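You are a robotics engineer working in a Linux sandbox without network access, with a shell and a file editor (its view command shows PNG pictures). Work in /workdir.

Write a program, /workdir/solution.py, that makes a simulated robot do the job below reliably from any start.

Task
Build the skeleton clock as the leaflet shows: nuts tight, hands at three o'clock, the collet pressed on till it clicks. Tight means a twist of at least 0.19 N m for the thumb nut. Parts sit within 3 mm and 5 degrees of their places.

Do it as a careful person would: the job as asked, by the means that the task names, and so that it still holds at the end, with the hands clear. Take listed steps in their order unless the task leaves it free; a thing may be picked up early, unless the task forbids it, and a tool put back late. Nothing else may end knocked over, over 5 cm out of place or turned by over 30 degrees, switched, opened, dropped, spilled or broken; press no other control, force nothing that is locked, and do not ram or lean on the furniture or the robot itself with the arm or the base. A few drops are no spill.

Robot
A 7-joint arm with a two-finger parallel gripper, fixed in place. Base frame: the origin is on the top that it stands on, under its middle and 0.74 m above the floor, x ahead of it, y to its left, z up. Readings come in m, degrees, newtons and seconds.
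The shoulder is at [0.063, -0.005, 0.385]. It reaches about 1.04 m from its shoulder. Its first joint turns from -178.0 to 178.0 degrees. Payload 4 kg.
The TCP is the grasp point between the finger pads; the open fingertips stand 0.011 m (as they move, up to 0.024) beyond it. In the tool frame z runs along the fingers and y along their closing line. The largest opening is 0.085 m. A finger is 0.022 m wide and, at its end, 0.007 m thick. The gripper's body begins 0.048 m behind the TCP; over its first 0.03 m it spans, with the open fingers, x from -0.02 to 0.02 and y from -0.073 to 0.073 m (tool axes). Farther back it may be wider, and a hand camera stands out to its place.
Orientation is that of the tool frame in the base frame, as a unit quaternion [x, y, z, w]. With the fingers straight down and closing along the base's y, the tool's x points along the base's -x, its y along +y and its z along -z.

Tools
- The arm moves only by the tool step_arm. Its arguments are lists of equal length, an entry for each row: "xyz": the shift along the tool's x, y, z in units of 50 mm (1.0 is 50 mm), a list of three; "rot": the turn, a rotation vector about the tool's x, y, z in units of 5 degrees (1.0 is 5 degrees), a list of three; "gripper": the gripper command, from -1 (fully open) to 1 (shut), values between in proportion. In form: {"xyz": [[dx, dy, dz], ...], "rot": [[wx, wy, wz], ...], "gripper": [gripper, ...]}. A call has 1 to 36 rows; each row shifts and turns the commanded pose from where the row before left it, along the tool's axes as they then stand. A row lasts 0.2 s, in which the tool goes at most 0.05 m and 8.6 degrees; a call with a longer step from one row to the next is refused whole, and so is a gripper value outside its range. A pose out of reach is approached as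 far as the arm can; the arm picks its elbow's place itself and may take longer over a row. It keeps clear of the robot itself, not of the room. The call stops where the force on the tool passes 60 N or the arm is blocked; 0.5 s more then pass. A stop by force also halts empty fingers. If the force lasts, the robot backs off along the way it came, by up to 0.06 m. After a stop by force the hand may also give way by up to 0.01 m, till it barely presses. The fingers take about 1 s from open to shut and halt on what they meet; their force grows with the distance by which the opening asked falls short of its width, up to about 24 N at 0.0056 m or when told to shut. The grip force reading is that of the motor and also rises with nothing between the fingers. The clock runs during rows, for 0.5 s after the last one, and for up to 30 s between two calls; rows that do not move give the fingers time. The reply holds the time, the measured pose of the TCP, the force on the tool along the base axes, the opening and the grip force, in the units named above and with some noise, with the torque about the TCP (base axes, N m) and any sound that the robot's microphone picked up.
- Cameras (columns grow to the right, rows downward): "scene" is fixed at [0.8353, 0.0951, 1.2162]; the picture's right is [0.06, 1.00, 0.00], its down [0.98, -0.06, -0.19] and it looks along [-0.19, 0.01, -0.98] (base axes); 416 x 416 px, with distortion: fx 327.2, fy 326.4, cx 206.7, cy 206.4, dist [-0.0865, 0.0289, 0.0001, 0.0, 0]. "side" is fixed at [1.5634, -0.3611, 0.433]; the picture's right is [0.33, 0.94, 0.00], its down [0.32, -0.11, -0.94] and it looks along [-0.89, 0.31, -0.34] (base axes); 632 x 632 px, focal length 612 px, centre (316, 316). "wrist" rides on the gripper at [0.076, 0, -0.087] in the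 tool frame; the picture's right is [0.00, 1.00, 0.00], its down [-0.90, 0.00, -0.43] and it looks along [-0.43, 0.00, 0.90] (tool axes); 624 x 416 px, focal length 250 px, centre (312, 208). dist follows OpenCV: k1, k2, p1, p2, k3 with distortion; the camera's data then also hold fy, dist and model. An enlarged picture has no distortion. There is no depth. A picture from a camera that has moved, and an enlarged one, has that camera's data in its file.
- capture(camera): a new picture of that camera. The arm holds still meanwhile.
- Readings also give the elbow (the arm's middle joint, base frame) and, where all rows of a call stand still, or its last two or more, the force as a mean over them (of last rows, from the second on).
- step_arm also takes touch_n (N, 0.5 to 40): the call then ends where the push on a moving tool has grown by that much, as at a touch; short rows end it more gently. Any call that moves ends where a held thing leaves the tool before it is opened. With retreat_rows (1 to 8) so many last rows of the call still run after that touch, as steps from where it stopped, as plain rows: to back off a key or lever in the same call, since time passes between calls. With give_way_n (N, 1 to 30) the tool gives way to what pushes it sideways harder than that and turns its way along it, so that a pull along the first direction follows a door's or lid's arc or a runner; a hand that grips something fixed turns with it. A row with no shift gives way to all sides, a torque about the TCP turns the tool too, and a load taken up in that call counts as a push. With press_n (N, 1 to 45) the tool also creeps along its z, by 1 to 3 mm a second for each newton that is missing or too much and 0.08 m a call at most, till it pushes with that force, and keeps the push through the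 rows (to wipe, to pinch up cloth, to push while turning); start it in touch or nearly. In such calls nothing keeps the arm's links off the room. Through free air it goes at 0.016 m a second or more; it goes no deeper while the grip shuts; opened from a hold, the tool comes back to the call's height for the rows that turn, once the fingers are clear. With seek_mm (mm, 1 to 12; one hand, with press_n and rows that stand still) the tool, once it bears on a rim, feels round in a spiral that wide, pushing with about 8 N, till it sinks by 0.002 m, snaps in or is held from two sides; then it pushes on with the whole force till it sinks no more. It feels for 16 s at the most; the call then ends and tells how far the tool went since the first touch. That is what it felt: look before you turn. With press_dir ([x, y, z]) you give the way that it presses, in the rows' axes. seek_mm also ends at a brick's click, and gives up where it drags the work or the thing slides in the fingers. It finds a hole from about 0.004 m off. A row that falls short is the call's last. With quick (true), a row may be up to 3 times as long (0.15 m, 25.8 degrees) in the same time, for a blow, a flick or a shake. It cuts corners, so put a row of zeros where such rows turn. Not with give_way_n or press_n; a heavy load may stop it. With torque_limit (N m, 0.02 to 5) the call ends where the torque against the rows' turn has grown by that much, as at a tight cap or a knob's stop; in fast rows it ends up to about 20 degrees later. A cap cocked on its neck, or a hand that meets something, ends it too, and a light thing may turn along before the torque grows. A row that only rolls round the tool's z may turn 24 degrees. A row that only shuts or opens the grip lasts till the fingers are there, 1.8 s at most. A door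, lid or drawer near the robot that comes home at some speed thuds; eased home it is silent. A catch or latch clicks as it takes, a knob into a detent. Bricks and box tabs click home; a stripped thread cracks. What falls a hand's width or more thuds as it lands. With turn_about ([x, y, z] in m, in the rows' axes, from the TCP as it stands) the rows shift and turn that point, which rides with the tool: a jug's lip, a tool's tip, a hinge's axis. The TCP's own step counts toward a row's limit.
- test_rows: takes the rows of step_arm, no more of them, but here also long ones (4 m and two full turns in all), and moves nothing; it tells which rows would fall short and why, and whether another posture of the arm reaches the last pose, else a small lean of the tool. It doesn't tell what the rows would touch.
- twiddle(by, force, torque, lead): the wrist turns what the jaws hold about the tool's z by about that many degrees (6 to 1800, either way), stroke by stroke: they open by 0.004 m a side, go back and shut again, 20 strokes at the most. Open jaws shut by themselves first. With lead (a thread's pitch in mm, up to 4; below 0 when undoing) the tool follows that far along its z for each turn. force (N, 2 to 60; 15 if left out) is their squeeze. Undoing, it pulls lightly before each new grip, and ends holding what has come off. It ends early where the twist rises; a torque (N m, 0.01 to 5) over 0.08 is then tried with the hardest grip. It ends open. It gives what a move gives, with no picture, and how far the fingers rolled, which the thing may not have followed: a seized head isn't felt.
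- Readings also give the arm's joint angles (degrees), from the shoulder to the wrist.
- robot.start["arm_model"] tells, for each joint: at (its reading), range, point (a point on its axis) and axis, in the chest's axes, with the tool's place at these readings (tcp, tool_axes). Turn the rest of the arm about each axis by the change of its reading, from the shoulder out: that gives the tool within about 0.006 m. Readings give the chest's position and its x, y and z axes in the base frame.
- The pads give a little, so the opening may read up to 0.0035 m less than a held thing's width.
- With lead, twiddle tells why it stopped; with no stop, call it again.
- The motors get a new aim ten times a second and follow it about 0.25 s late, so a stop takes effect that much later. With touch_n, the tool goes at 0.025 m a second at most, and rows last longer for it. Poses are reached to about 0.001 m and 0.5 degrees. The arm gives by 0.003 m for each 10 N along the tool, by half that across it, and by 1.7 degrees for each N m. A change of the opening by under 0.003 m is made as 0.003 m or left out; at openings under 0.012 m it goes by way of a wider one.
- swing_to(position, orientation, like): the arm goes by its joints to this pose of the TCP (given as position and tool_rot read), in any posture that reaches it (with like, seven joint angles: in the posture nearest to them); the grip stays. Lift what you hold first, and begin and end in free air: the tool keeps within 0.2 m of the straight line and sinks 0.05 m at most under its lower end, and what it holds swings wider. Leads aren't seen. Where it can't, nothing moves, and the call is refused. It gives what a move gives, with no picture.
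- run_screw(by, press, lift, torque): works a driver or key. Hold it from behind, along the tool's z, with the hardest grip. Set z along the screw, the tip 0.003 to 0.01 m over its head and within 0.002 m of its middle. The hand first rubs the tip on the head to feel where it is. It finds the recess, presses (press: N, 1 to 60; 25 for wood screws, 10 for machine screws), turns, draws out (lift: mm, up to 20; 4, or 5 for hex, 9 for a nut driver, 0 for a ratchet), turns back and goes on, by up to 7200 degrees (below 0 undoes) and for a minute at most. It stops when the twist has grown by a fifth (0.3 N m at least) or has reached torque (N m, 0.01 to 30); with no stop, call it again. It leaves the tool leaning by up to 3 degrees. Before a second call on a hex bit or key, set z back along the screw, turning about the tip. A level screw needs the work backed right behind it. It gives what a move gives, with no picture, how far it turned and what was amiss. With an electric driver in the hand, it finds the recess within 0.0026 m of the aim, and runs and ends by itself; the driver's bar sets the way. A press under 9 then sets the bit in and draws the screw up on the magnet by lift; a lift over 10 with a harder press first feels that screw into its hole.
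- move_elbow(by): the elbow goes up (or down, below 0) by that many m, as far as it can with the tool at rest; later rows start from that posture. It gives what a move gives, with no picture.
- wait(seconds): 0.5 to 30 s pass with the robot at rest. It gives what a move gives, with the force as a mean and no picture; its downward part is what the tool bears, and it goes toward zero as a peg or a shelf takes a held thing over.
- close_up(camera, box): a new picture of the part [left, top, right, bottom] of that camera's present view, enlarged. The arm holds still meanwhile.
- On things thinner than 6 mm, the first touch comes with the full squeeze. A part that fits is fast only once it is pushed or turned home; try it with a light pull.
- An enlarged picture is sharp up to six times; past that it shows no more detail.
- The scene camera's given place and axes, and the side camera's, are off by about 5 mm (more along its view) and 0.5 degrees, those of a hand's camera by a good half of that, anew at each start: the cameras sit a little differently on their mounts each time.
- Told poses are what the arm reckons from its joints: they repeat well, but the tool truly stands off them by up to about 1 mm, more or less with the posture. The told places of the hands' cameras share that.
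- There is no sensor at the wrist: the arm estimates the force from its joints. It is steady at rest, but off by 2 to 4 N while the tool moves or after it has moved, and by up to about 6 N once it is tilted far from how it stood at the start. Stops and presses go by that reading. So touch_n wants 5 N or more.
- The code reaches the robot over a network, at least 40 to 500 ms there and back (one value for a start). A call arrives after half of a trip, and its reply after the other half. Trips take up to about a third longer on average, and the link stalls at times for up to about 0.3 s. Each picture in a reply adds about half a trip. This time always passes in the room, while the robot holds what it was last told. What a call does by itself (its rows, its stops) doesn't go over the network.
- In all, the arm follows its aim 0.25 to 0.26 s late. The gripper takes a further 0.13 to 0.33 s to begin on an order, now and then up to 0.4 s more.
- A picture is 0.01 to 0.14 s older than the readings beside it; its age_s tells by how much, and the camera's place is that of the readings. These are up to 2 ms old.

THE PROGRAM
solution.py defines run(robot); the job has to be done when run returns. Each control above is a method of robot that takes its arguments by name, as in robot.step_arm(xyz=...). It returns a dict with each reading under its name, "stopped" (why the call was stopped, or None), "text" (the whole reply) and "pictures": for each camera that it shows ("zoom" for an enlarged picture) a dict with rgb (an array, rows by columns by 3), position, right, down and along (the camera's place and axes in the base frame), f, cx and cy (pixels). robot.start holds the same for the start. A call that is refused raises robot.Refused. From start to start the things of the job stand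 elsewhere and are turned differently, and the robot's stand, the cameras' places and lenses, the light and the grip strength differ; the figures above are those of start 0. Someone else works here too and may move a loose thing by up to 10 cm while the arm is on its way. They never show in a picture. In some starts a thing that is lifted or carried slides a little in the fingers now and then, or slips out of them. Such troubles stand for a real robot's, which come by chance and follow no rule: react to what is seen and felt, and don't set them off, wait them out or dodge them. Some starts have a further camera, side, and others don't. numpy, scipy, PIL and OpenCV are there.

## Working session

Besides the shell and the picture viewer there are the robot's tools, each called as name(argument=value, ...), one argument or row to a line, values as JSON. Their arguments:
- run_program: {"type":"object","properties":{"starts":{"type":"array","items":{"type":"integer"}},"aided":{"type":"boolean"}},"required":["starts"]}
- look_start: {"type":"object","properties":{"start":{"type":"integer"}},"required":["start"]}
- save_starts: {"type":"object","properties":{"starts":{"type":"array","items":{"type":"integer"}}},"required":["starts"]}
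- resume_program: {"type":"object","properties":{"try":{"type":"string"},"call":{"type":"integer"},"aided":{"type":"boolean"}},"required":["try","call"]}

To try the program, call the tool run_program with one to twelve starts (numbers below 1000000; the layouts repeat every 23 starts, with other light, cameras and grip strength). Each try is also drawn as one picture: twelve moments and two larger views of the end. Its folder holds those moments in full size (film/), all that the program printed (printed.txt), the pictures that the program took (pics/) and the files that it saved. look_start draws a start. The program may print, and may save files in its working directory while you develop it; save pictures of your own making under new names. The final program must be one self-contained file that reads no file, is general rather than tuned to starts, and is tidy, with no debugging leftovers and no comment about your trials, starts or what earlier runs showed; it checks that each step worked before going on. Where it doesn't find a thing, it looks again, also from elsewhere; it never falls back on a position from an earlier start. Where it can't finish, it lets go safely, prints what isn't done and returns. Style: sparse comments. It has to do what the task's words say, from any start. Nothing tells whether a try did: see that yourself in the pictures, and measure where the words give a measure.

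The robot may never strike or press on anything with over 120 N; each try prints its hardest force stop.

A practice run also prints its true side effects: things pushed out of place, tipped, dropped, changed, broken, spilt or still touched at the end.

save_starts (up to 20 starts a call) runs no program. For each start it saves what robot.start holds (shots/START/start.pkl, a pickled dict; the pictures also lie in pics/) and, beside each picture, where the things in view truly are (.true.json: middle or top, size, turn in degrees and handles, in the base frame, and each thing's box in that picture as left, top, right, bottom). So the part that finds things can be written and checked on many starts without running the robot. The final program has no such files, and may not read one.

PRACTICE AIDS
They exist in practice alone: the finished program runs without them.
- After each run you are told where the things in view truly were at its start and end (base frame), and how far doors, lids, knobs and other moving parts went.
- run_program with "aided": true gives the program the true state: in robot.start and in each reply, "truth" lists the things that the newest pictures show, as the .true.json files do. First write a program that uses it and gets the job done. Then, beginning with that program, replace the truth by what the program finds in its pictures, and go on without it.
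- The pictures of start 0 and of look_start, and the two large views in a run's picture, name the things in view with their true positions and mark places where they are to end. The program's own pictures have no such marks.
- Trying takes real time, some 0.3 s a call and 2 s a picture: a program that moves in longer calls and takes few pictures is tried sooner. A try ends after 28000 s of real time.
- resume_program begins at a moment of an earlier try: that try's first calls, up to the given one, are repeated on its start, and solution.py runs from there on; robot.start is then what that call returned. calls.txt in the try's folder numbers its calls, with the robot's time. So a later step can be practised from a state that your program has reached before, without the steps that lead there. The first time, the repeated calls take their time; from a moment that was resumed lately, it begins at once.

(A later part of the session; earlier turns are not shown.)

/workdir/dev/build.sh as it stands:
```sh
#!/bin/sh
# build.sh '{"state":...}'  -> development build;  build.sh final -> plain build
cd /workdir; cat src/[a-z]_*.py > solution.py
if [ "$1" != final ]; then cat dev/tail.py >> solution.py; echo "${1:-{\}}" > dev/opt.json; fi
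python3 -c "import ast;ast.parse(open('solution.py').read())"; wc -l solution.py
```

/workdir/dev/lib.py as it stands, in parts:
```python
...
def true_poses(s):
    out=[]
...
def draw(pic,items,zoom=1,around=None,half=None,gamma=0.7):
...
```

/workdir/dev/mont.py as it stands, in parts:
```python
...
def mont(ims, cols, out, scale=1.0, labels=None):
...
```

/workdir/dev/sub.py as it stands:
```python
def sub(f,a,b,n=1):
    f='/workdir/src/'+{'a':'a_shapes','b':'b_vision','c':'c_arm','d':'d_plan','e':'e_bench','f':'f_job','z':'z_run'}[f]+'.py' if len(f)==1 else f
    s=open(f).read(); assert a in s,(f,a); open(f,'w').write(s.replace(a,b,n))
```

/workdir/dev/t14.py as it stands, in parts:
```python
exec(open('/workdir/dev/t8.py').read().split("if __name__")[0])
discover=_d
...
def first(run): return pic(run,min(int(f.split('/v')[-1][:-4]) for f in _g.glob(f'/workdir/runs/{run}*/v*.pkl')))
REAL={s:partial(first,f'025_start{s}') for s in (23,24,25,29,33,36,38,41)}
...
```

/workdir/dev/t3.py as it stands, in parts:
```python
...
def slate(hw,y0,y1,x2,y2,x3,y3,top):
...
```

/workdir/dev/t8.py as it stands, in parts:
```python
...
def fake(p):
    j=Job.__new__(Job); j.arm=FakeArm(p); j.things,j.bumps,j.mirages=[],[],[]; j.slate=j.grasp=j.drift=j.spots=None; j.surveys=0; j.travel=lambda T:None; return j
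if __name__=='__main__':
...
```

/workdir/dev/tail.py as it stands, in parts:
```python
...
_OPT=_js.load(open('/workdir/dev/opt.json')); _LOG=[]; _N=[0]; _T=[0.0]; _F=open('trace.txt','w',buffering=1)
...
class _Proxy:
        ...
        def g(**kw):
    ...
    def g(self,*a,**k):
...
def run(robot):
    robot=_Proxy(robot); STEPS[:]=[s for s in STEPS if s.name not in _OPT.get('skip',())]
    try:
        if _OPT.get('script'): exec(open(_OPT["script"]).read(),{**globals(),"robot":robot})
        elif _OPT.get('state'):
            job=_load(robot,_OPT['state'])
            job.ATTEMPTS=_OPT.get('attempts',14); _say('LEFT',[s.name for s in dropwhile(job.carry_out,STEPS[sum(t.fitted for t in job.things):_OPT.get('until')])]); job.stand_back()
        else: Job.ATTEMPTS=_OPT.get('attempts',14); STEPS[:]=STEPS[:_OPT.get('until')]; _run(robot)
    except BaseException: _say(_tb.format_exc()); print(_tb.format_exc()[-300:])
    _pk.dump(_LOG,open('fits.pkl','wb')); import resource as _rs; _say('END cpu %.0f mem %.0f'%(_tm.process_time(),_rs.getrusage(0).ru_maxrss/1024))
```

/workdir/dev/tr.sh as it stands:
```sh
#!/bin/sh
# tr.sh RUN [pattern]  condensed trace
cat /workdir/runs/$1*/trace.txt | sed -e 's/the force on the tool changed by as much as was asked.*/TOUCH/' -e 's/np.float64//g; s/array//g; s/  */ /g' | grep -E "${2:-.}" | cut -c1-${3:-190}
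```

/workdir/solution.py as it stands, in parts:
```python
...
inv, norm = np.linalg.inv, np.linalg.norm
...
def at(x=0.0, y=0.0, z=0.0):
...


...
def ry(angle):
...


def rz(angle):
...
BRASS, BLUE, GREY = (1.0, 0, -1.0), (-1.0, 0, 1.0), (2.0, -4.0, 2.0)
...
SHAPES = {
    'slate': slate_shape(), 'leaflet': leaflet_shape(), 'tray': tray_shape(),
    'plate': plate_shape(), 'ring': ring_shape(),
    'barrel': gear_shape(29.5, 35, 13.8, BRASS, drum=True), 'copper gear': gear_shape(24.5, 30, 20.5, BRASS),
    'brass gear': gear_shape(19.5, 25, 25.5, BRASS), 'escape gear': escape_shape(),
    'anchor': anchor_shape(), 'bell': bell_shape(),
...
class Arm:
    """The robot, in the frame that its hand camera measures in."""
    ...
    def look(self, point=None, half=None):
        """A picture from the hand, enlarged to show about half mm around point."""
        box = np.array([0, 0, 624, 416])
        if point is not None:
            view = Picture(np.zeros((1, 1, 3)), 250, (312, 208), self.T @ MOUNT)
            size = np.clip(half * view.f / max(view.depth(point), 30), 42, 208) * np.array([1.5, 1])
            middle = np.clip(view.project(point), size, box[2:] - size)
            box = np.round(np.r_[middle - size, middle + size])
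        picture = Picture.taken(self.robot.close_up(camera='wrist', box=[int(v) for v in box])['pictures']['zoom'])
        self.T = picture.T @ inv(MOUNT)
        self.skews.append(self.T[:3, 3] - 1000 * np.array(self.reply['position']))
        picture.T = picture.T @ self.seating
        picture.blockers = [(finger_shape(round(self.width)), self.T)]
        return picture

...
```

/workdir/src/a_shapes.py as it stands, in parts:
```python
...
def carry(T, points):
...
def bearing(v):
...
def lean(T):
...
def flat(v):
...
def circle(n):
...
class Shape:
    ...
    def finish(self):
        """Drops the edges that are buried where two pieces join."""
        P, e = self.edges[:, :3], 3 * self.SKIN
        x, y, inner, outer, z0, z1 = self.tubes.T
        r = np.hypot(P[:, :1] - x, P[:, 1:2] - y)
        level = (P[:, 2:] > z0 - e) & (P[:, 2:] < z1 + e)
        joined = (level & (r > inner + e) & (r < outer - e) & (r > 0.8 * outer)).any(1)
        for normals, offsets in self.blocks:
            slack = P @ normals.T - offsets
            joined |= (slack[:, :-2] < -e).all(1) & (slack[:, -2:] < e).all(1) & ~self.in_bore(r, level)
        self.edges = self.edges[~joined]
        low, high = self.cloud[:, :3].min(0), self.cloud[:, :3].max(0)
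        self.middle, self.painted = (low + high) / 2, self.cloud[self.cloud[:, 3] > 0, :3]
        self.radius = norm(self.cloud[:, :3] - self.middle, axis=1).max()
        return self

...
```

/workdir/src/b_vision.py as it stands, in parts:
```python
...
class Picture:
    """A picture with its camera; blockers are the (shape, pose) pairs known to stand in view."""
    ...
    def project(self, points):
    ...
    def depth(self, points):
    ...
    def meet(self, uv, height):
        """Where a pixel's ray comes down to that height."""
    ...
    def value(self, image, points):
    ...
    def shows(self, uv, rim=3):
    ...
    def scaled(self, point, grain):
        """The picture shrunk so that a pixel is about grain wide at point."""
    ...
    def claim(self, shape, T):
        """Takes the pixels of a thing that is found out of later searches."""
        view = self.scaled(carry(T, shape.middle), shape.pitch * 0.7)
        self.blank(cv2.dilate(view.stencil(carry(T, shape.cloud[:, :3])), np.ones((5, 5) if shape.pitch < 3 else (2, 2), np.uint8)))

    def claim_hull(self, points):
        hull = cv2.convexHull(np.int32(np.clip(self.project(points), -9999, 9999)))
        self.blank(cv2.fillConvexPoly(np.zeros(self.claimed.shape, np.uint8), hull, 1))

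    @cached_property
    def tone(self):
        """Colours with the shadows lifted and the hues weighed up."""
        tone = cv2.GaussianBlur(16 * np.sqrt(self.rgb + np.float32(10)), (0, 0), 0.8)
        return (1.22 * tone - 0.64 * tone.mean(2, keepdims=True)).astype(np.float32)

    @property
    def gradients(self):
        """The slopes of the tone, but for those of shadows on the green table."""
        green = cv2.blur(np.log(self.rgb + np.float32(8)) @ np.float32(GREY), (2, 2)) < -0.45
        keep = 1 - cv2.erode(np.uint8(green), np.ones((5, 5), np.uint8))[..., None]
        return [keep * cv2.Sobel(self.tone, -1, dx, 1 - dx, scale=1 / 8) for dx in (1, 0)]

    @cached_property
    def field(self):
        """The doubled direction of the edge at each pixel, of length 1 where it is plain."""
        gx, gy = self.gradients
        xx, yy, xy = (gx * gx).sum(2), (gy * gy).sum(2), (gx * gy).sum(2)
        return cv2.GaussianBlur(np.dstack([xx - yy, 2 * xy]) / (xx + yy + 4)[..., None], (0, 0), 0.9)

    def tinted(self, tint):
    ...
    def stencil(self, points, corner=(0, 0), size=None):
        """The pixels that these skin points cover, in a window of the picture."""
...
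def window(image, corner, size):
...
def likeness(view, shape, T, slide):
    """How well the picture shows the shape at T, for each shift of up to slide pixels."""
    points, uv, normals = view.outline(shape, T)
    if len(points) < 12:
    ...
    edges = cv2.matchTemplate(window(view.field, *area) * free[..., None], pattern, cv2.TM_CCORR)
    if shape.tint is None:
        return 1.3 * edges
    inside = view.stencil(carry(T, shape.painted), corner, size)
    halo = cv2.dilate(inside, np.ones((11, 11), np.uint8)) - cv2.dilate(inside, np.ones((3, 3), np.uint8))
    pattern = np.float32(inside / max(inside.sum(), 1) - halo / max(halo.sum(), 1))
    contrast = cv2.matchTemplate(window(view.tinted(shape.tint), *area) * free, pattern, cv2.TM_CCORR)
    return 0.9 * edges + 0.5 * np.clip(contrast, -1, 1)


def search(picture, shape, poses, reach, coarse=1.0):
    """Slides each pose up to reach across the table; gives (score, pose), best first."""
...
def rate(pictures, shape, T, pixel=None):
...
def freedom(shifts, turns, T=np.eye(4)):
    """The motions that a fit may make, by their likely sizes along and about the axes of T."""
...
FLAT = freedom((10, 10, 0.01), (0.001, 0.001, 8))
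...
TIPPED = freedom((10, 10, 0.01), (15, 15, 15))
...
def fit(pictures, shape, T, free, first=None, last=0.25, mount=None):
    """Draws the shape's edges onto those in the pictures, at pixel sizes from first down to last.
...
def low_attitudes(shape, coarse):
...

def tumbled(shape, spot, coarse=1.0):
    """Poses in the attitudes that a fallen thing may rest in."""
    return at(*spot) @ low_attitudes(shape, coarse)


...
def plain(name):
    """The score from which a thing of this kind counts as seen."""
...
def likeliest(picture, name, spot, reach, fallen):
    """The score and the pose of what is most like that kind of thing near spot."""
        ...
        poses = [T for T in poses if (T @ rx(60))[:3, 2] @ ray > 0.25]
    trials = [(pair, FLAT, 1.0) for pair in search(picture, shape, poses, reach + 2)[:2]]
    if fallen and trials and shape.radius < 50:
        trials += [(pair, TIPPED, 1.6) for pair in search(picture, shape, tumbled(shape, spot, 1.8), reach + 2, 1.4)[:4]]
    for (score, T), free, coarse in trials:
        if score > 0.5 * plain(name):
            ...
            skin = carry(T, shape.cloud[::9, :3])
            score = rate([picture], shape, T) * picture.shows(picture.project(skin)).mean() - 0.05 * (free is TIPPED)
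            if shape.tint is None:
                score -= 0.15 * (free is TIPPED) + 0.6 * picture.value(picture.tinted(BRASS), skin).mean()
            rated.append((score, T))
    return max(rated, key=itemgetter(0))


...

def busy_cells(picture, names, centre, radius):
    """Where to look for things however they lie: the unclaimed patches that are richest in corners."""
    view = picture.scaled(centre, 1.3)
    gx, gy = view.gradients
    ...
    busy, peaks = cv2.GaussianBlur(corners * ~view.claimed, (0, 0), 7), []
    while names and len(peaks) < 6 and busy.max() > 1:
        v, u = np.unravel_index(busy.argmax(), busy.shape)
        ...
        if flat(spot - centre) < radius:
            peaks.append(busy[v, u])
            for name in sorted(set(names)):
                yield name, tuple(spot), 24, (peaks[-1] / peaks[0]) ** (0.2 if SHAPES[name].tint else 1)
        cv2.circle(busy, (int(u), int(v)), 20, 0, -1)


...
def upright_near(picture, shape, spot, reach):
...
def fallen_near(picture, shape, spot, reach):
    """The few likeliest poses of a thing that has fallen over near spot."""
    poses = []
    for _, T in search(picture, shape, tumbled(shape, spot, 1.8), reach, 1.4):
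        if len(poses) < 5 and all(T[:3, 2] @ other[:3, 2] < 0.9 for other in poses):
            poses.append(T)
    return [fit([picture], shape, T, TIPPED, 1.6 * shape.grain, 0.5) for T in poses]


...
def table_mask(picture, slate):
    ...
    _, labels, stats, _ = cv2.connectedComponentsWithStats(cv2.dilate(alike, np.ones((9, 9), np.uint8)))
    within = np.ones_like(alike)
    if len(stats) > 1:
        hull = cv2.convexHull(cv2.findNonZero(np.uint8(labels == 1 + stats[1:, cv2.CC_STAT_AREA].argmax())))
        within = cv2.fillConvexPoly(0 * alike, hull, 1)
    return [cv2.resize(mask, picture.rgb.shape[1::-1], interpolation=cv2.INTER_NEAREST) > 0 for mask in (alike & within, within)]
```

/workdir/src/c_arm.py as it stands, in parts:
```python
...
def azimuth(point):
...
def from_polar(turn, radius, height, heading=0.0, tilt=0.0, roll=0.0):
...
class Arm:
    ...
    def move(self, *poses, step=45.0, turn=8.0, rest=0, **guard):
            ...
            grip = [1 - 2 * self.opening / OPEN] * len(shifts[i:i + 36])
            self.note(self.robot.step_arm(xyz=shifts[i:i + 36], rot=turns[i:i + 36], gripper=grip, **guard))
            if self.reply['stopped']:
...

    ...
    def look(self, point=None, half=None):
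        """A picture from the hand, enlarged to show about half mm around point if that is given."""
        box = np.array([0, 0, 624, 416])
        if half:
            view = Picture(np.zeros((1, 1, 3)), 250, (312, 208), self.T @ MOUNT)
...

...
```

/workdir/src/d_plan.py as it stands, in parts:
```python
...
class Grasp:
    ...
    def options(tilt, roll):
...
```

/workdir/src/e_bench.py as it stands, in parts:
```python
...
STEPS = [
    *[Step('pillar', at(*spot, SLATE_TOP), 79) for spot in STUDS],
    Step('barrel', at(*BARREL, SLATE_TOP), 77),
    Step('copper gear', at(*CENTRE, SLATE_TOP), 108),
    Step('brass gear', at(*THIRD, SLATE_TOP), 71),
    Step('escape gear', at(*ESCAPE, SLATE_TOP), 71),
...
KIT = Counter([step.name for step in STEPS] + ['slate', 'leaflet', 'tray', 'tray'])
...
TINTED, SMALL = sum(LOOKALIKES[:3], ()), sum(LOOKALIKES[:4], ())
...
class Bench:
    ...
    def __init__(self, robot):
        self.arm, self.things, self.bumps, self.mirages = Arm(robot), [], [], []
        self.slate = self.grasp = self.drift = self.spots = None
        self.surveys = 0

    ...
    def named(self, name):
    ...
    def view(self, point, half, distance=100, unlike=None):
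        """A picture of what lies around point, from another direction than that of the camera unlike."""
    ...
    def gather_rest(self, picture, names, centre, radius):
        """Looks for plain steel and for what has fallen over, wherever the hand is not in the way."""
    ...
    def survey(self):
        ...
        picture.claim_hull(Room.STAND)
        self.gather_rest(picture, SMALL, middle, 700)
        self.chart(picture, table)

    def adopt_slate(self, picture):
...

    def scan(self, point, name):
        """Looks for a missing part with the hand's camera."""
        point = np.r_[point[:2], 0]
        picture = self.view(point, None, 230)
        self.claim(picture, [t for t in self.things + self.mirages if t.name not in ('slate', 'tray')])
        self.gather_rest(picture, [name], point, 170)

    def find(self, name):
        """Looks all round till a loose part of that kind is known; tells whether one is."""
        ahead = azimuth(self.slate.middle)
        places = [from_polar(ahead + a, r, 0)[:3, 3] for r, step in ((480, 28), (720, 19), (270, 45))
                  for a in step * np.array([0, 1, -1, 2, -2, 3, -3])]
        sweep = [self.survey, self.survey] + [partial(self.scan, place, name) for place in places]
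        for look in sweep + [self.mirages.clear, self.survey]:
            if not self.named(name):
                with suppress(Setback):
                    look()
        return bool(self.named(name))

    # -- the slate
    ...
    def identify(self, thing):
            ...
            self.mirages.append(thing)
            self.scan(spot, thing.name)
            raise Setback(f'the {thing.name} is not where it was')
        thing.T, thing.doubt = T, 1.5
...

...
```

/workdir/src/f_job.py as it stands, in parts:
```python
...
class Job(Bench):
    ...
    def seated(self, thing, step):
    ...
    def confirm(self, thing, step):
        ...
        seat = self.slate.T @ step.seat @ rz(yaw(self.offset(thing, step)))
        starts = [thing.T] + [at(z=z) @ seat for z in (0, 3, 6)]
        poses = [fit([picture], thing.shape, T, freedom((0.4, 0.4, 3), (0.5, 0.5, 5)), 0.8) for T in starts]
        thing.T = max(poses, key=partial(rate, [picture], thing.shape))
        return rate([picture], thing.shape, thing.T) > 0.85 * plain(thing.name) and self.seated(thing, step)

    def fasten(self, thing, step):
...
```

View /workdir/tmp/m.png

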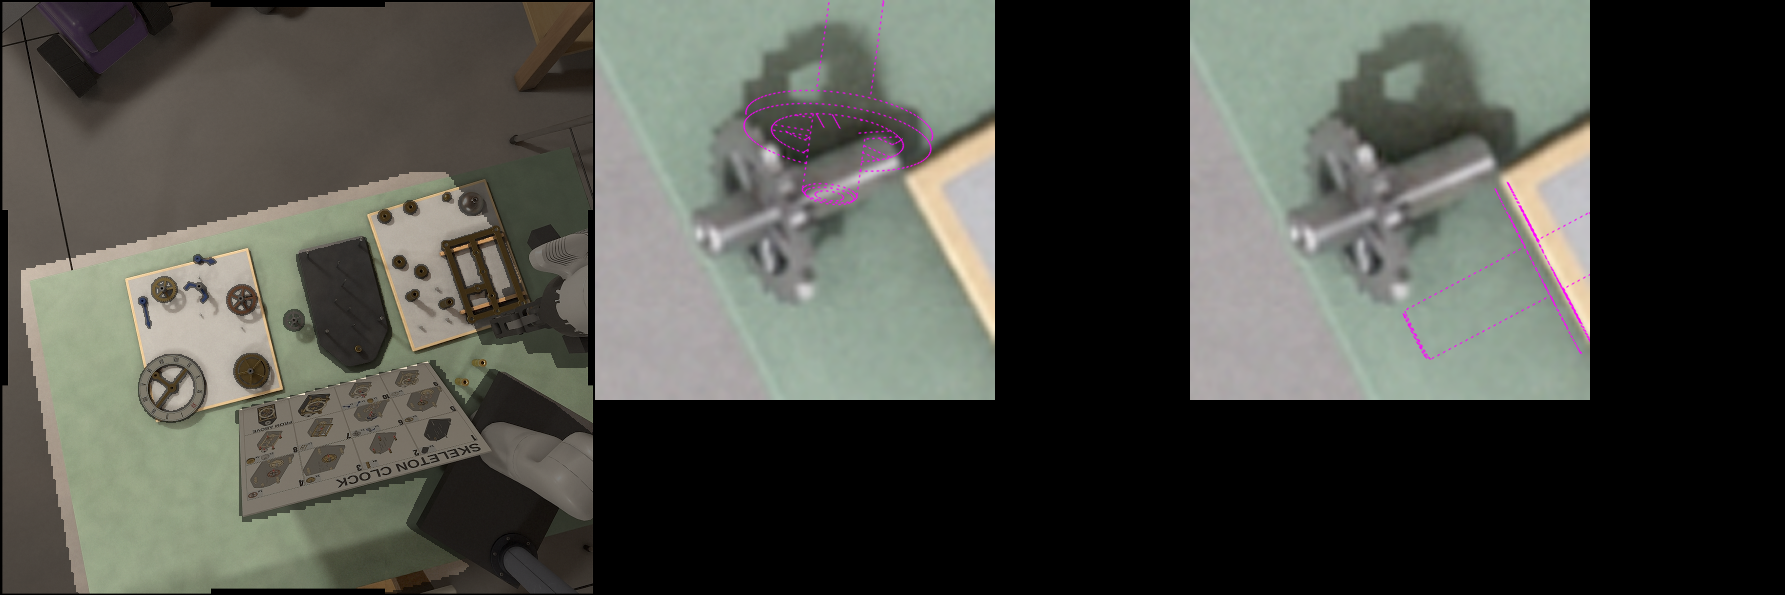

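```bash
cd /workdir; cat > tmp/e.py <<'E'
exec(open('dev/sub.py').read())
sub('b','''    @property
    def gradients(self):
        """The slopes of the tone, but for those of shadows on the green table."""
        green = cv2.blur(np.log(self.rgb + np.float32(8)) @ np.float32(GREY), (2, 2)) < -0.45
        keep = 1 - cv2.erode(np.uint8(green), np.ones((5, 5), np.uint8))[..., None]
''','''    @cached_property
    def green(self):
        return np.log(cv2.GaussianBlur(self.rgb, (3, 3), 0.6) + np.float32(8)) @ np.float32(GREY) < -0.4

    @cached_property
    def coloured(self):
        return np.float32(self.green | (self.tinted(BRASS) > 0.5))

    @property
    def gradients(self):
        """The slopes of the tone, but for those of shadows on the green table."""
        keep = 1 - cv2.erode(np.uint8(self.green), np.ones((5, 5), np.uint8))[..., None]
''')
sub('b','''    if shape.tint is None:
        return 1.3 * edges
    inside = view.stencil(carry(T, shape.painted), corner, size)
''','''    inside = view.stencil(carry(T, shape.painted), corner, size)
    if shape.tint is None:
        colour = cv2.matchTemplate(window(view.coloured, *area), np.float32(inside / max(inside.sum(), 1)), cv2.TM_CCORR)
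        return 1.3 * edges - 0.7 * np.maximum(colour - 0.2, 0)
''')
sub('b','''    trials = [(pair, FLAT, 1.0) for pair in search(picture, shape, poses, reach + 2)[:2]]
    if fallen and trials and shape.radius < 50:
        trials += [(pair, TIPPED, 1.6) for pair in search(picture, shape, tumbled(shape, spot, 1.8), reach + 2, 1.4)[:4]]
''','''    trials = [(pair, FLAT, 1.0) for pair in search(picture, shape, poses, reach + 2)[:2]]
    if fallen and shape.radius < 50:
        trials += [(pair, TIPPED, 1.6) for pair in search_fallen(picture, shape, spot, reach + 2)]
''')
sub('b','''            score = rate([picture], shape, T) * picture.shows(picture.project(skin)).mean() - 0.05 * (free is TIPPED)
            if shape.tint is None:
                score -= 0.15 * (free is TIPPED) + 0.6 * picture.value(picture.tinted(BRASS), skin).mean()
            rated.append((score, T))
''','''            score = rate([picture], shape, T) * picture.shows(picture.project(skin)).mean()
            rated.append((score - (0.05 if shape.tint else 0.15) * (free is TIPPED), T))
''')
sub('b','''def tumbled(shape, spot, coarse=1.0):
    """Poses in the attitudes that a fallen thing may rest in."""
    return at(*spot) @ low_attitudes(shape, coarse)
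''','''def search_fallen(picture, shape, spot, reach):
    """The few likeliest ways in which the thing may have fallen over near spot: (score, pose)."""
    found = []
    for score, T in search(picture, shape, at(*spot) @ low_attitudes(shape, 1.8), reach, 1.4):
        if len(found) < 5 and all(T[:3, 2] @ other[:3, 2] < 0.9 for _, other in found):
            found.append((score, T))
    return found
''')
sub('b','''    """The few likeliest poses of a thing that has fallen over near spot."""
    poses = []
    for _, T in search(picture, shape, tumbled(shape, spot, 1.8), reach, 1.4):
        if len(poses) < 5 and all(T[:3, 2] @ other[:3, 2] < 0.9 for other in poses):
            poses.append(T)
    return [fit([picture], shape, T, TIPPED, 1.6 * shape.grain, 0.5) for T in poses]
''','''    return [fit([picture], shape, T, TIPPED, 1.6 * shape.grain, 0.5) for _, T in search_fallen(picture, shape, spot, reach)]
''')
sub('b','''    within = np.ones_like(alike)
    if len(stats) > 1:
        hull = cv2.convexHull(cv2.findNonZero(np.uint8(labels == 1 + stats[1:, cv2.CC_STAT_AREA].argmax())))
        within = cv2.fillConvexPoly(0 * alike, hull, 1)
''','''    within, areas = np.ones_like(alike), np.r_[0, stats[1:, cv2.CC_STAT_AREA]]
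    if len(stats) > 1:
        hull = cv2.convexHull(cv2.findNonZero(np.uint8(areas[labels] > areas.max() / 25)))
        within = cv2.fillConvexPoly(0 * alike, hull, 1)
''')
E
python3 tmp/e.py; cat > tmp/a.py <<'E'
exec(open('/workdir/dev/t14.py').read())
for s,mk in REAL.items():
    p=mk(); tr=true_poses(s%23); g=[W for k,W,_ in tr if k=='barrel'][0]; d=(upright_near(p,SHAPES['barrel'],g[:3,3],40)-g)[:3,3]; out=[]
    for k,T,t in tr:
        if k in('bell','escape gear'):
            P=T[:3,3]+d; r=[likeliest(p,n,(*P[:2],7),24,True) for n in (k,{'bell':'escape gear','escape gear':'bell'}[k])]
            sc,W=r[0]
            if W is None: out.append(k+' none'); continue
            out.append('%s %.2f (other %.2f) off %.0f lean %.0f/%.0f'%(k[:4],sc,r[1][0],flat(carry(W,SHAPES[k].middle)-P),lean(W),t))
    print(s,' | '.join(sorted(out)),flush=True)
E
python3 tmp/a.py
```

```text
23 bell 0.72 (other 0.48) off 16 lean 157/0 | esca 0.51 (other 0.35) off 3 lean 0/0
24 bell 0.75 (other 0.33) off 7 lean 169/0 | esca 0.37 (other 0.10) off 25 lean 89/67
25 bell 0.75 (other 0.40) off 4 lean 0/0 | esca 0.54 (other 0.03) off 0 lean 0/0
29 bell 0.77 (other 0.41) off 2 lean 134/0 | esca 0.54 (other 0.13) off 2 lean 0/0
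33 bell 0.73 (other 0.33) off 5 lean 160/0 | esca 0.39 (other 0.54) off 1 lean 0/0
36 bell 0.70 (other 0.40) off 6 lean 141/0 | esca 0.46 (other 0.19) off 4 lean 0/0
38 bell 0.63 (other 0.45) off 17 lean 162/0 | esca 0.43 (other 0.29) off 1 lean 0/0
41 bell 0.55 (other 0.42) off 20 lean 166/0 | esca 0.38 (other 0.12) off 4 lean 0/0
17 bell 0.69 (other 0.36) off 4 lean 159/0 | esca 0.44 (other 0.47) off 31 lean 72/0
1 bell 0.74 (other 0.39) off 5 lean 153/0 | esca 0.25 (other 0.17) off 29 lean 89/67
13 bell 0.59 (other 0.41) off 12 lean 159/0 | esca 0.55 (other 0.09) off 4 lean 0/0
14 bell 0.76 (other 0.39) off 5 lean 129/0 | esca 0.57 (other 0.09) off 3 lean 0/0
```

```bash
cd /workdir; for s in 23 29 33 41; do dev/tr.sh 025_start$s 'fit .*(genexpr|listcomp|triangulate|upright|fallen).* bell|identified.*bell' 200 | sed -E -e 's/moved.*score//' -e 's/^\[[0-9 s]*\] fit//' -e 's/\[[^]]*\] yaw [-0-9.]+//' -e 's/ bell #[0-9]+//' | tr '\n' ';' | cut -c1-700; echo; done; cat > tmp/a.py <<'E'
exec(open('/workdir/dev/t14.py').read())
p=first('025_start24'); sh=SHAPES['escape gear']; P=np.array([747,-76,0.])
k=45*p.f/p.depth(P)/200; c=p.project(P+(0,0,15)); top=p.meet(c+(np.array([105,236])-200)*k,25); foot=p.meet(c+(np.array([297,160])-200)*k,6); a=bearing(top-foot); print(a,foot,top)
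T=at(*foot)@rz(a)@ry(65); Ts=[fit([p],sh,T@rz(b),TIPPED,1.9,0.4) for b in range(0,72,18)]; print([round(rate([p],sh,T),2) for T in Ts],lean(Ts[0]),carry(Ts[0],sh.middle))
R=search(p,sh,at(*P)@low_attitudes(sh,1.8),26,1.4)
print([(i,'%.2f'%s,int(lean(T)),int(bearing(T[:2,2])),carry(T,sh.middle).round()) for i,(s,T) in enumerate(R) if T[:3,2]@Ts[0][:3,2]>0.95][:3],len(R))
F=search_fallen(p,sh,P,26); print([round(s,2) for s,T in F])
v=p.scaled(P,1.7); fld=np.uint8(np.clip(norm(v.field,axis=2),0,1)*255); q=Picture(np.dstack([fld]*3),v.f,v.centre,v.T)
mont([draw(p,[(sh,Ts[0])],300,P+(0,0,15),45),draw(q,[(sh,Ts[0])],300,P+(0,0,15),45)]+[draw(p,[(sh,T)],300,P+(0,0,15),45) for s,T in F[:3]],5,'tmp/m.png',1,None)
E
python3 tmp/a.py
```

```text
 upright_near  lean 0.0  0.16; upright_near  lean 0.0  0.79; fallen_near  lean 159.9  0.64; fallen_near  lean 110.3  0.66; fallen_near  lean 175.8  0.60; fallen_near  lean 117.8  0.65; fallen_near  lean 137.1  0.52; triangulate  lean 0.8  0.75 0.71; triangulate  lean 0.0  0.74 0.70; triangulate  lean 160.3  0.73 0.33; triangulate  lean 109.4  0.64 0.17; triangulate  lean 175.2  0.29 0.20; triangulate  lean 118.6  0.69 0.35; triangulate  lean 137.3  0.51 0.21;[243 499s] identified 2s bell [ 989.7 -285. -1. ] lean 0 0.72 2; triangulate  lean 1.6  0.74 0.71 0.65; triangulate  lean 0.0  0.72 0.70 0.59; upright_near  lean 0.0  0.83;[262 538s] identified 0s bell [244. 417.2 -0.5] lean 0 0.83 1; tr

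 upright_near  lean 0.0  0.11; upright_near  lean 0.0  0.49; fallen_near  lean 131.2  0.63; fallen_near  lean 143.9  0.67; fallen_near  lean 144.4  0.68; fallen_near  lean 176.2  0.64; fallen_near  lean 114.8  0.60; triangulate  lean 0.6  0.75 0.75; triangulate  lean 0.0  0.73 0.74; triangulate  lean 130.5  0.47 0.29; triangulate  lean 145.1  0.68 0.28; triangulate  lean 147.1  0.59 0.57; triangulate  lean 174.9  0.64 0.42; triangulate  lean 117.3  0.55 0.10;[225 453s] identified 2s bell [ 312.3 -355.5 9.1] lean 0 0.73 2; triangulate  lean 0.2  0.72 0.75 0.60; triangulate  lean 0.0  0.71 0.75 0.61;

 upright_near  lean 0.0  0.36; upright_near  lean 0.0  0.73;[238 540s] identified 0s bell [ 315.9 -427.8 9. ] lean 0 0.73 1; triangulate  lean 0.2  0.73 0.67; triangulate  lean 0.0  0.73 0.67;

 upright_near  lean 0.0  0.27; upright_near  lean 0.0  0.31; upright_near  lean 0.0  0.50; fallen_near  lean 162.8  0.63; fallen_near  lean 121.4  0.61; fallen_near  lean 131.7  0.63; fallen_near  lean 144.0  0.61; fallen_near  lean 115.7  0.62; triangulate  lean 1.1  0.53 0.83; triangulate  lean 0.0  0.52 0.82; triangulate  lean 168.3  0.69 0.42; triangulate  lean 121.2  0.54 -0.01; triangulate  lean 130.5  0.59 0.08; triangulate  lean 146.7  0.70 0.49; triangulate  lean 115.0  0.65 0.21;[251 489s] identified 2s bell [ 199.3 -454.8 -0.5] lean 0 0.67 2; triangulate  lean 4.1  0.23 0.25 -0.00; upright_near  lean 0.0  0.04; fallen_near  lean 113.0  0.10; fallen_near  lean 150.3  0.05; fallen_n

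-51.49025714298312 [732.3  -58.07   6.  ] [760.44 -93.43  25.  ]
[0.33, 0.32, 0.29, 0.32] 64.87830378552601 [745.89 -75.94  15.94]
[(61, '0.30', 75, -46, array([774., -76.,  18.])), (68, '0.30', 59, -51, array([747., -76.,  17.])), (73, '0.29', 75, -46, array([748., -76.,  18.]))] 1098
[0.47, 0.4, 0.39, 0.39, 0.33]
```

View /workdir/tmp/m.png

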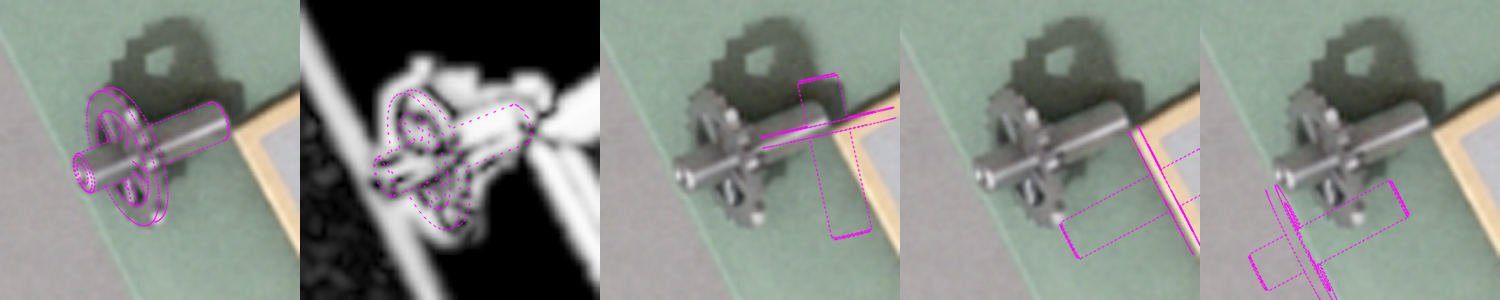

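```bash
cd /workdir; cat > tmp/e.py <<'E'
exec(open('dev/sub.py').read())
sub('a',"self.middle, self.painted = (low + high) / 2, self.cloud[self.cloud[:, 3] > 0, :3]","self.middle, self.painted = (low + high) / 2, self.cloud[self.cloud[:, 3] >= bool(self.tint), :3]")
sub('b',"0.7 * np.maximum(colour - 0.2, 0)","np.maximum(colour - 0.2, 0)")
E
python3 tmp/e.py; cat > tmp/a.py <<'E'
exec(open('/workdir/dev/t14.py').read())
for s,mk in REAL.items():
    p=mk(); tr=true_poses(s%23); g=[W for k,W,_ in tr if k=='barrel'][0]; d=(upright_near(p,SHAPES['barrel'],g[:3,3],40)-g)[:3,3]; out=[]
    for k,T,t in tr:
        if k in('bell','escape gear'):
            P=T[:3,3]+d; r=[likeliest(p,n,(*P[:2],7),24,True) for n in (k,{'bell':'escape gear','escape gear':'bell'}[k])]
            sc,W=r[0]
            if W is None: out.append(k+' none'); continue
            out.append('%s %.2f (other %.2f) off %.0f lean %.0f/%.0f'%(k[:4],sc,r[1][0],flat(carry(W,SHAPES[k].middle)-P),lean(W),t))
    print(s,' | '.join(sorted(out)),flush=True)
E
python3 tmp/a.py
```

```text
23 bell 0.72 (other 0.48) off 16 lean 157/0 | esca 0.51 (other 0.33) off 3 lean 0/0
24 bell 0.75 (other 0.33) off 7 lean 169/0 | esca 0.20 (other 0.02) off 34 lean 93/67
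25 bell 0.75 (other 0.40) off 4 lean 0/0 | esca 0.54 (other 0.00) off 0 lean 0/0
29 bell 0.77 (other 0.35) off 2 lean 134/0 | esca 0.54 (other 0.10) off 2 lean 0/0
33 bell 0.73 (other 0.33) off 5 lean 160/0 | esca 0.39 (other 0.54) off 1 lean 0/0
36 bell 0.70 (other 0.40) off 6 lean 141/0 | esca 0.46 (other 0.14) off 4 lean 0/0
38 bell 0.63 (other 0.45) off 17 lean 162/0 | esca 0.43 (other 0.27) off 1 lean 0/0
41 bell 0.55 (other 0.42) off 20 lean 166/0 | esca 0.37 (other 0.00) off 4 lean 0/0
17 bell 0.69 (other 0.36) off 4 lean 159/0 | esca 0.42 (other 0.47) off 36 lean 106/0
1 bell 0.74 (other 0.39) off 5 lean 153/0 | esca 0.18 (other 0.16) off 1 lean 132/67
13 bell 0.58 (other 0.41) off 12 lean 159/0 | esca 0.52 (other 0.01) off 4 lean 0/0
14 bell 0.76 (other 0.39) off 5 lean 129/0 | esca 0.57 (other 0.05) off 3 lean 0/0
```

```bash
cd /workdir; cat > tmp/e.py <<'E'
exec(open('dev/sub.py').read())
sub('b','''def busy_cells(picture, names, centre, radius):
    """Where to look for things however they lie: the unclaimed patches that are richest in corners."""
    view = picture.scaled(centre, 1.3)''','''def busy_spots(picture, centre, radius):
    """The unclaimed patches that are richest in corners: (spot, how rich against the richest)."""
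    view = picture.scaled(centre, 1.3)''')
sub('b','''    while names and len(peaks) < 6 and busy.max() > 1:''','''    while len(peaks) < 6 and busy.max() > 1:''')
sub('b','''            peaks.append(busy[v, u])
            for name in sorted(set(names)):
                yield name, tuple(spot), 24, (peaks[-1] / peaks[0]) ** (0.2 if SHAPES[name].tint else 1)
        cv2.circle(busy, (int(u), int(v)), 20, 0, -1)
''','''            peaks.append((spot, busy[v, u]))
        cv2.circle(busy, (int(u), int(v)), 20, 0, -1)
    return [(spot, richness / peaks[0][1]) for spot, richness in peaks]


def busy_cells(picture, names, centre, radius):
    """Where to look for things however they lie."""
    for (spot, richness), name in product(busy_spots(picture, centre, radius), sorted(set(names))):
        yield name, tuple(spot), 24, richness ** (0.2 if SHAPES[name].tint else 1)
''')
sub('e','''        self.gather_rest(picture, SMALL, middle, 700)
''','''        self.gather_rest(picture, SMALL, middle, 700)
        self.hints = [spot for spot, _ in busy_spots(picture, middle, 700)]
''')
sub('e','''        self.arm, self.things, self.bumps, self.mirages = Arm(robot), [], [], []
''','''        self.arm, self.things, self.bumps, self.mirages, self.hints = Arm(robot), [], [], [], []
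''')
sub('e','''    def scan(self, point, name):
        """Looks for a missing part with the hand's camera."""
        point = np.r_[point[:2], 0]
        picture = self.view(point, None, 230)
        self.claim(picture, [t for t in self.things + self.mirages if t.name not in ('slate', 'tray')])
        self.gather_rest(picture, [name], point, 170)

    def find(self, name):
        """Looks all round till a loose part of that kind is known; tells whether one is."""
        ahead = azimuth(self.slate.middle)
        places = [from_polar(ahead + a, r, 0)[:3, 3] for r, step in ((480, 28), (720, 19), (270, 45))
                  for a in step * np.array([0, 1, -1, 2, -2, 3, -3])]
        sweep = [self.survey, self.survey] + [partial(self.scan, place, name) for place in places]
        for look in sweep + [self.mirages.clear, self.survey]:
            if not self.named(name):
                with suppress(Setback):
                    look()
        return bool(self.named(name))
''','''    def scan(self, point, name, radius):
        """Looks for a missing part around point with the hand's camera."""
        point = np.r_[point[:2], 0]
        picture = self.view(point, radius + 35, radius + 60)
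        self.claim(picture, [t for t in self.things + self.mirages if t.name not in ('slate', 'tray')])
        self.gather_rest(picture, [name], point, radius)

    def looks(self, name):
        """The ways to look for a missing part, the likeliest first."""
        for _ in range(2):
            yield self.survey
            for spot in sorted(self.hints, key=lambda spot: flat(spot - self.slate.middle)):
                yield partial(self.scan, spot, name, 45)
        for radius, step in ((480, 28), (720, 19), (270, 45)):
            for turn in step * np.array([0, 1, -1, 2, -2]):
                yield partial(self.scan, from_polar(azimuth(self.slate.middle) + turn, radius, 0)[:3, 3], name, 170)
        yield self.mirages.clear
        yield self.survey

    def find(self, name):
        """Looks all round till a loose part of that kind is known; tells whether one is."""
        for look in self.looks(name):
            if self.named(name):
                break
            with suppress(Setback):
                look()
        return bool(self.named(name))
''')
sub('e',"            self.scan(spot, thing.name)\n","            self.scan(spot, thing.name, 130)\n")
sub('c','''        """A picture from the hand, enlarged to show about half mm around point if that is given."""
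        box = np.array([0, 0, 624, 416])
        if half:''','''        """A picture from the hand, enlarged to show about half mm around point."""
        box = np.array([0, 0, 624, 416])
        if point is not None:''')
sub('dev/tail.py',"STEPS[:]=[s for s in STEPS if s.name not in _OPT.get('skip',())]","STEPS[:]=[s for s in STEPS if s.name not in _OPT.get('skip',()) and s.name in _OPT.get('only',KIT)]")
sub('dev/t8.py',"j.things,j.bumps,j.mirages=[],[],[]","j.things,j.bumps,j.mirages,j.hints=[],[],[],[]")
E
python3 tmp/e.py; f(){ dev/tr.sh 025_start$1 . 260 | awk -F'[][ ]' "\$2>=$2 && \$2<=$3" | grep -vE 'look p|clock_stays' | sed -E -e 's/F \[[^]]*\]//' -e 's/step_arm //' -e "s/\{'out of reach, approached as far as the arm can':/OOR/" | cut -c1-170; }; f 29 296 301; dev/tr.sh 025_start29 'confirm (hour|minute)' 200 | tail -14
```

```text
[296 602s] 3 [477.9 -47.4 139.4]  w 14.1 [-11 34 -2 130 37 -4 -26] 
[297 604s] 9 {'touch_n': 8} [477.8 -47.5 116.8]  w 14.1 [ -6 38 5 131 39 -10 -29] stopped in row 9: TOUCH
[298 605s] 3 {'touch_n': 8} [477.8 -47.5 116.7]  w 14.1 [ -6 38 5 131 39 -10 -29] 
[298 605s] release at [-0.1 0.1 88.4]
[299 607s] 1 [477.8 -47.6 114.6]  w 20.7 [ -6 38 5 131 39 -11 -29] 
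[300 608s] 5 [466.3 -48.6 147.4]  w 20.7 [-11 32 -2 132 41 -4 -30] 
[301 608s] fit confirm minute hand #264 [478.9 -48.2 91.1] yaw 45.5 lean 0.1 moved [ 0.1 -0.3 2.6] 0.1 score 1.03
[301 608s] fit confirm minute hand #265 [478.9 -48.2 91.4] yaw 45.4 lean 0.0 moved [ 0. -0.4 2.7] 0.2 score 1.03
[301 608s] fit confirm minute hand #266 [479.1 -48.2 92.1] yaw 45.5 lean 0.0 moved [ 0.2 -0.4 0.4] 0.1 score 1.04
[301 608s] fit confirm minute hand #267 [479.2 -48.2 92.8] yaw 45.6 lean 0.0 moved [ 0.3 -0.4 -1.8] 0.1 score 1.03
[301 608s] confirm minute hand NOT [-0.1 -0.4 3.4] yaw 0.2 lean 0.0
[301 608s] STEP minute hand cpu 160
[301 608s] fit confirm minute hand #265 [478.9 -48.2 91.4] yaw 45.4 lean 0.0 moved [ 0. -0.4 2.7] 0.2 score 1.03
[301 608s] fit confirm minute hand #266 [479.1 -48.2 92.1] yaw 45.5 lean 0.0 moved [ 0.2 -0.4 0.4] 0.1 score 1.04
[301 608s] fit confirm minute hand #267 [479.2 -48.2 92.8] yaw 45.6 lean 0.0 moved [ 0.3 -0.4 -1.8] 0.1 score 1.03
[301 608s] confirm minute hand NOT [-0.1 -0.4 3.4] yaw 0.2 lean 0.0
[338 680s] fit confirm minute hand #290 [479.5 -48. 91.5] yaw 46.9 lean 0.1 moved [0.3 0.2 2.9] 1.5 score 0.94
[338 680s] fit confirm minute hand #291 [478.9 -48. 90.3] yaw 44.9 lean 0.1 moved [-0.2 -0.6 1.8] 0.4 score 0.91
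[338 680s] fit confirm minute hand #292 [479.1 -48. 90.7] yaw 45.2 lean 0.0 moved [-0. -0.6 -0.8] 0.1 score 0.92
[338 680s] fit confirm minute hand #293 [479.2 -48. 91.1] yaw 45.5 lean 0.0 moved [ 0.1 -0.6 -3.4] 0.2 score 0.92
[338 680s] confirm minute hand NOT [-0.3 -0.7 3. ] yaw 1.5 lean 0.1
[368 744s] fit confirm minute hand #316 [479.5 -47.8 90.4] yaw 45.7 lean 0.2 moved [0.3 0.1 1.3] 0.4 score 0.93
[368 744s] fit confirm minute hand #317 [479.3 -47.7 90. ] yaw 45.4 lean 0.2 moved [ 0.2 -0.2 1.4] 0.2 score 0.93
[368 744s] fit confirm minute hand #318 [479.4 -47.7 90.2] yaw 45.5 lean 0.2 moved [ 0.3 -0.2 -1.4] 0.2 score 0.93
[368 744s] fit confirm minute hand #319 [479.5 -47.7 90.4] yaw 45.6 lean 0.2 moved [ 0.4 -0.2 -4.1] 0.3 score 0.92
[368 744s] confirm minute hand OK [ 0.1 -0.5 1.8] yaw 0.3 lean 0.2
```

```bash
cd /workdir; cat > tmp/e.py <<'E'
exec(open('dev/sub.py').read())
sub('f','''        starts = [thing.T] + [at(z=z) @ seat for z in (0, 3, 6)]
        poses = [fit([picture], thing.shape, T, freedom((0.4, 0.4, 3), (0.5, 0.5, 5)), 0.8) for T in starts]
        thing.T = max(poses, key=partial(rate, [picture], thing.shape))
        return rate([picture], thing.shape, thing.T) > 0.85 * plain(thing.name) and self.seated(thing, step)
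''','''        options = []
        for T, trust in ((thing.T, 1.08), (seat, 1.04), (at(z=3.5) @ seat, 1), (at(z=7) @ seat, 1)):
            T = fit([picture], thing.shape, T, freedom((0.4, 0.4, 0.15), (0.5, 0.5, 5)), 0.8)
            options.append((trust * rate([picture], thing.shape, T), T))
        score, thing.T = max(options, key=itemgetter(0))
        return score > 0.9 * plain(thing.name) and self.seated(thing, step)
''')
E
python3 tmp/e.py; dev/build.sh '{"attempts":6,"only":["escape gear","bell"]}'
```

```text
1968 solution.py
```

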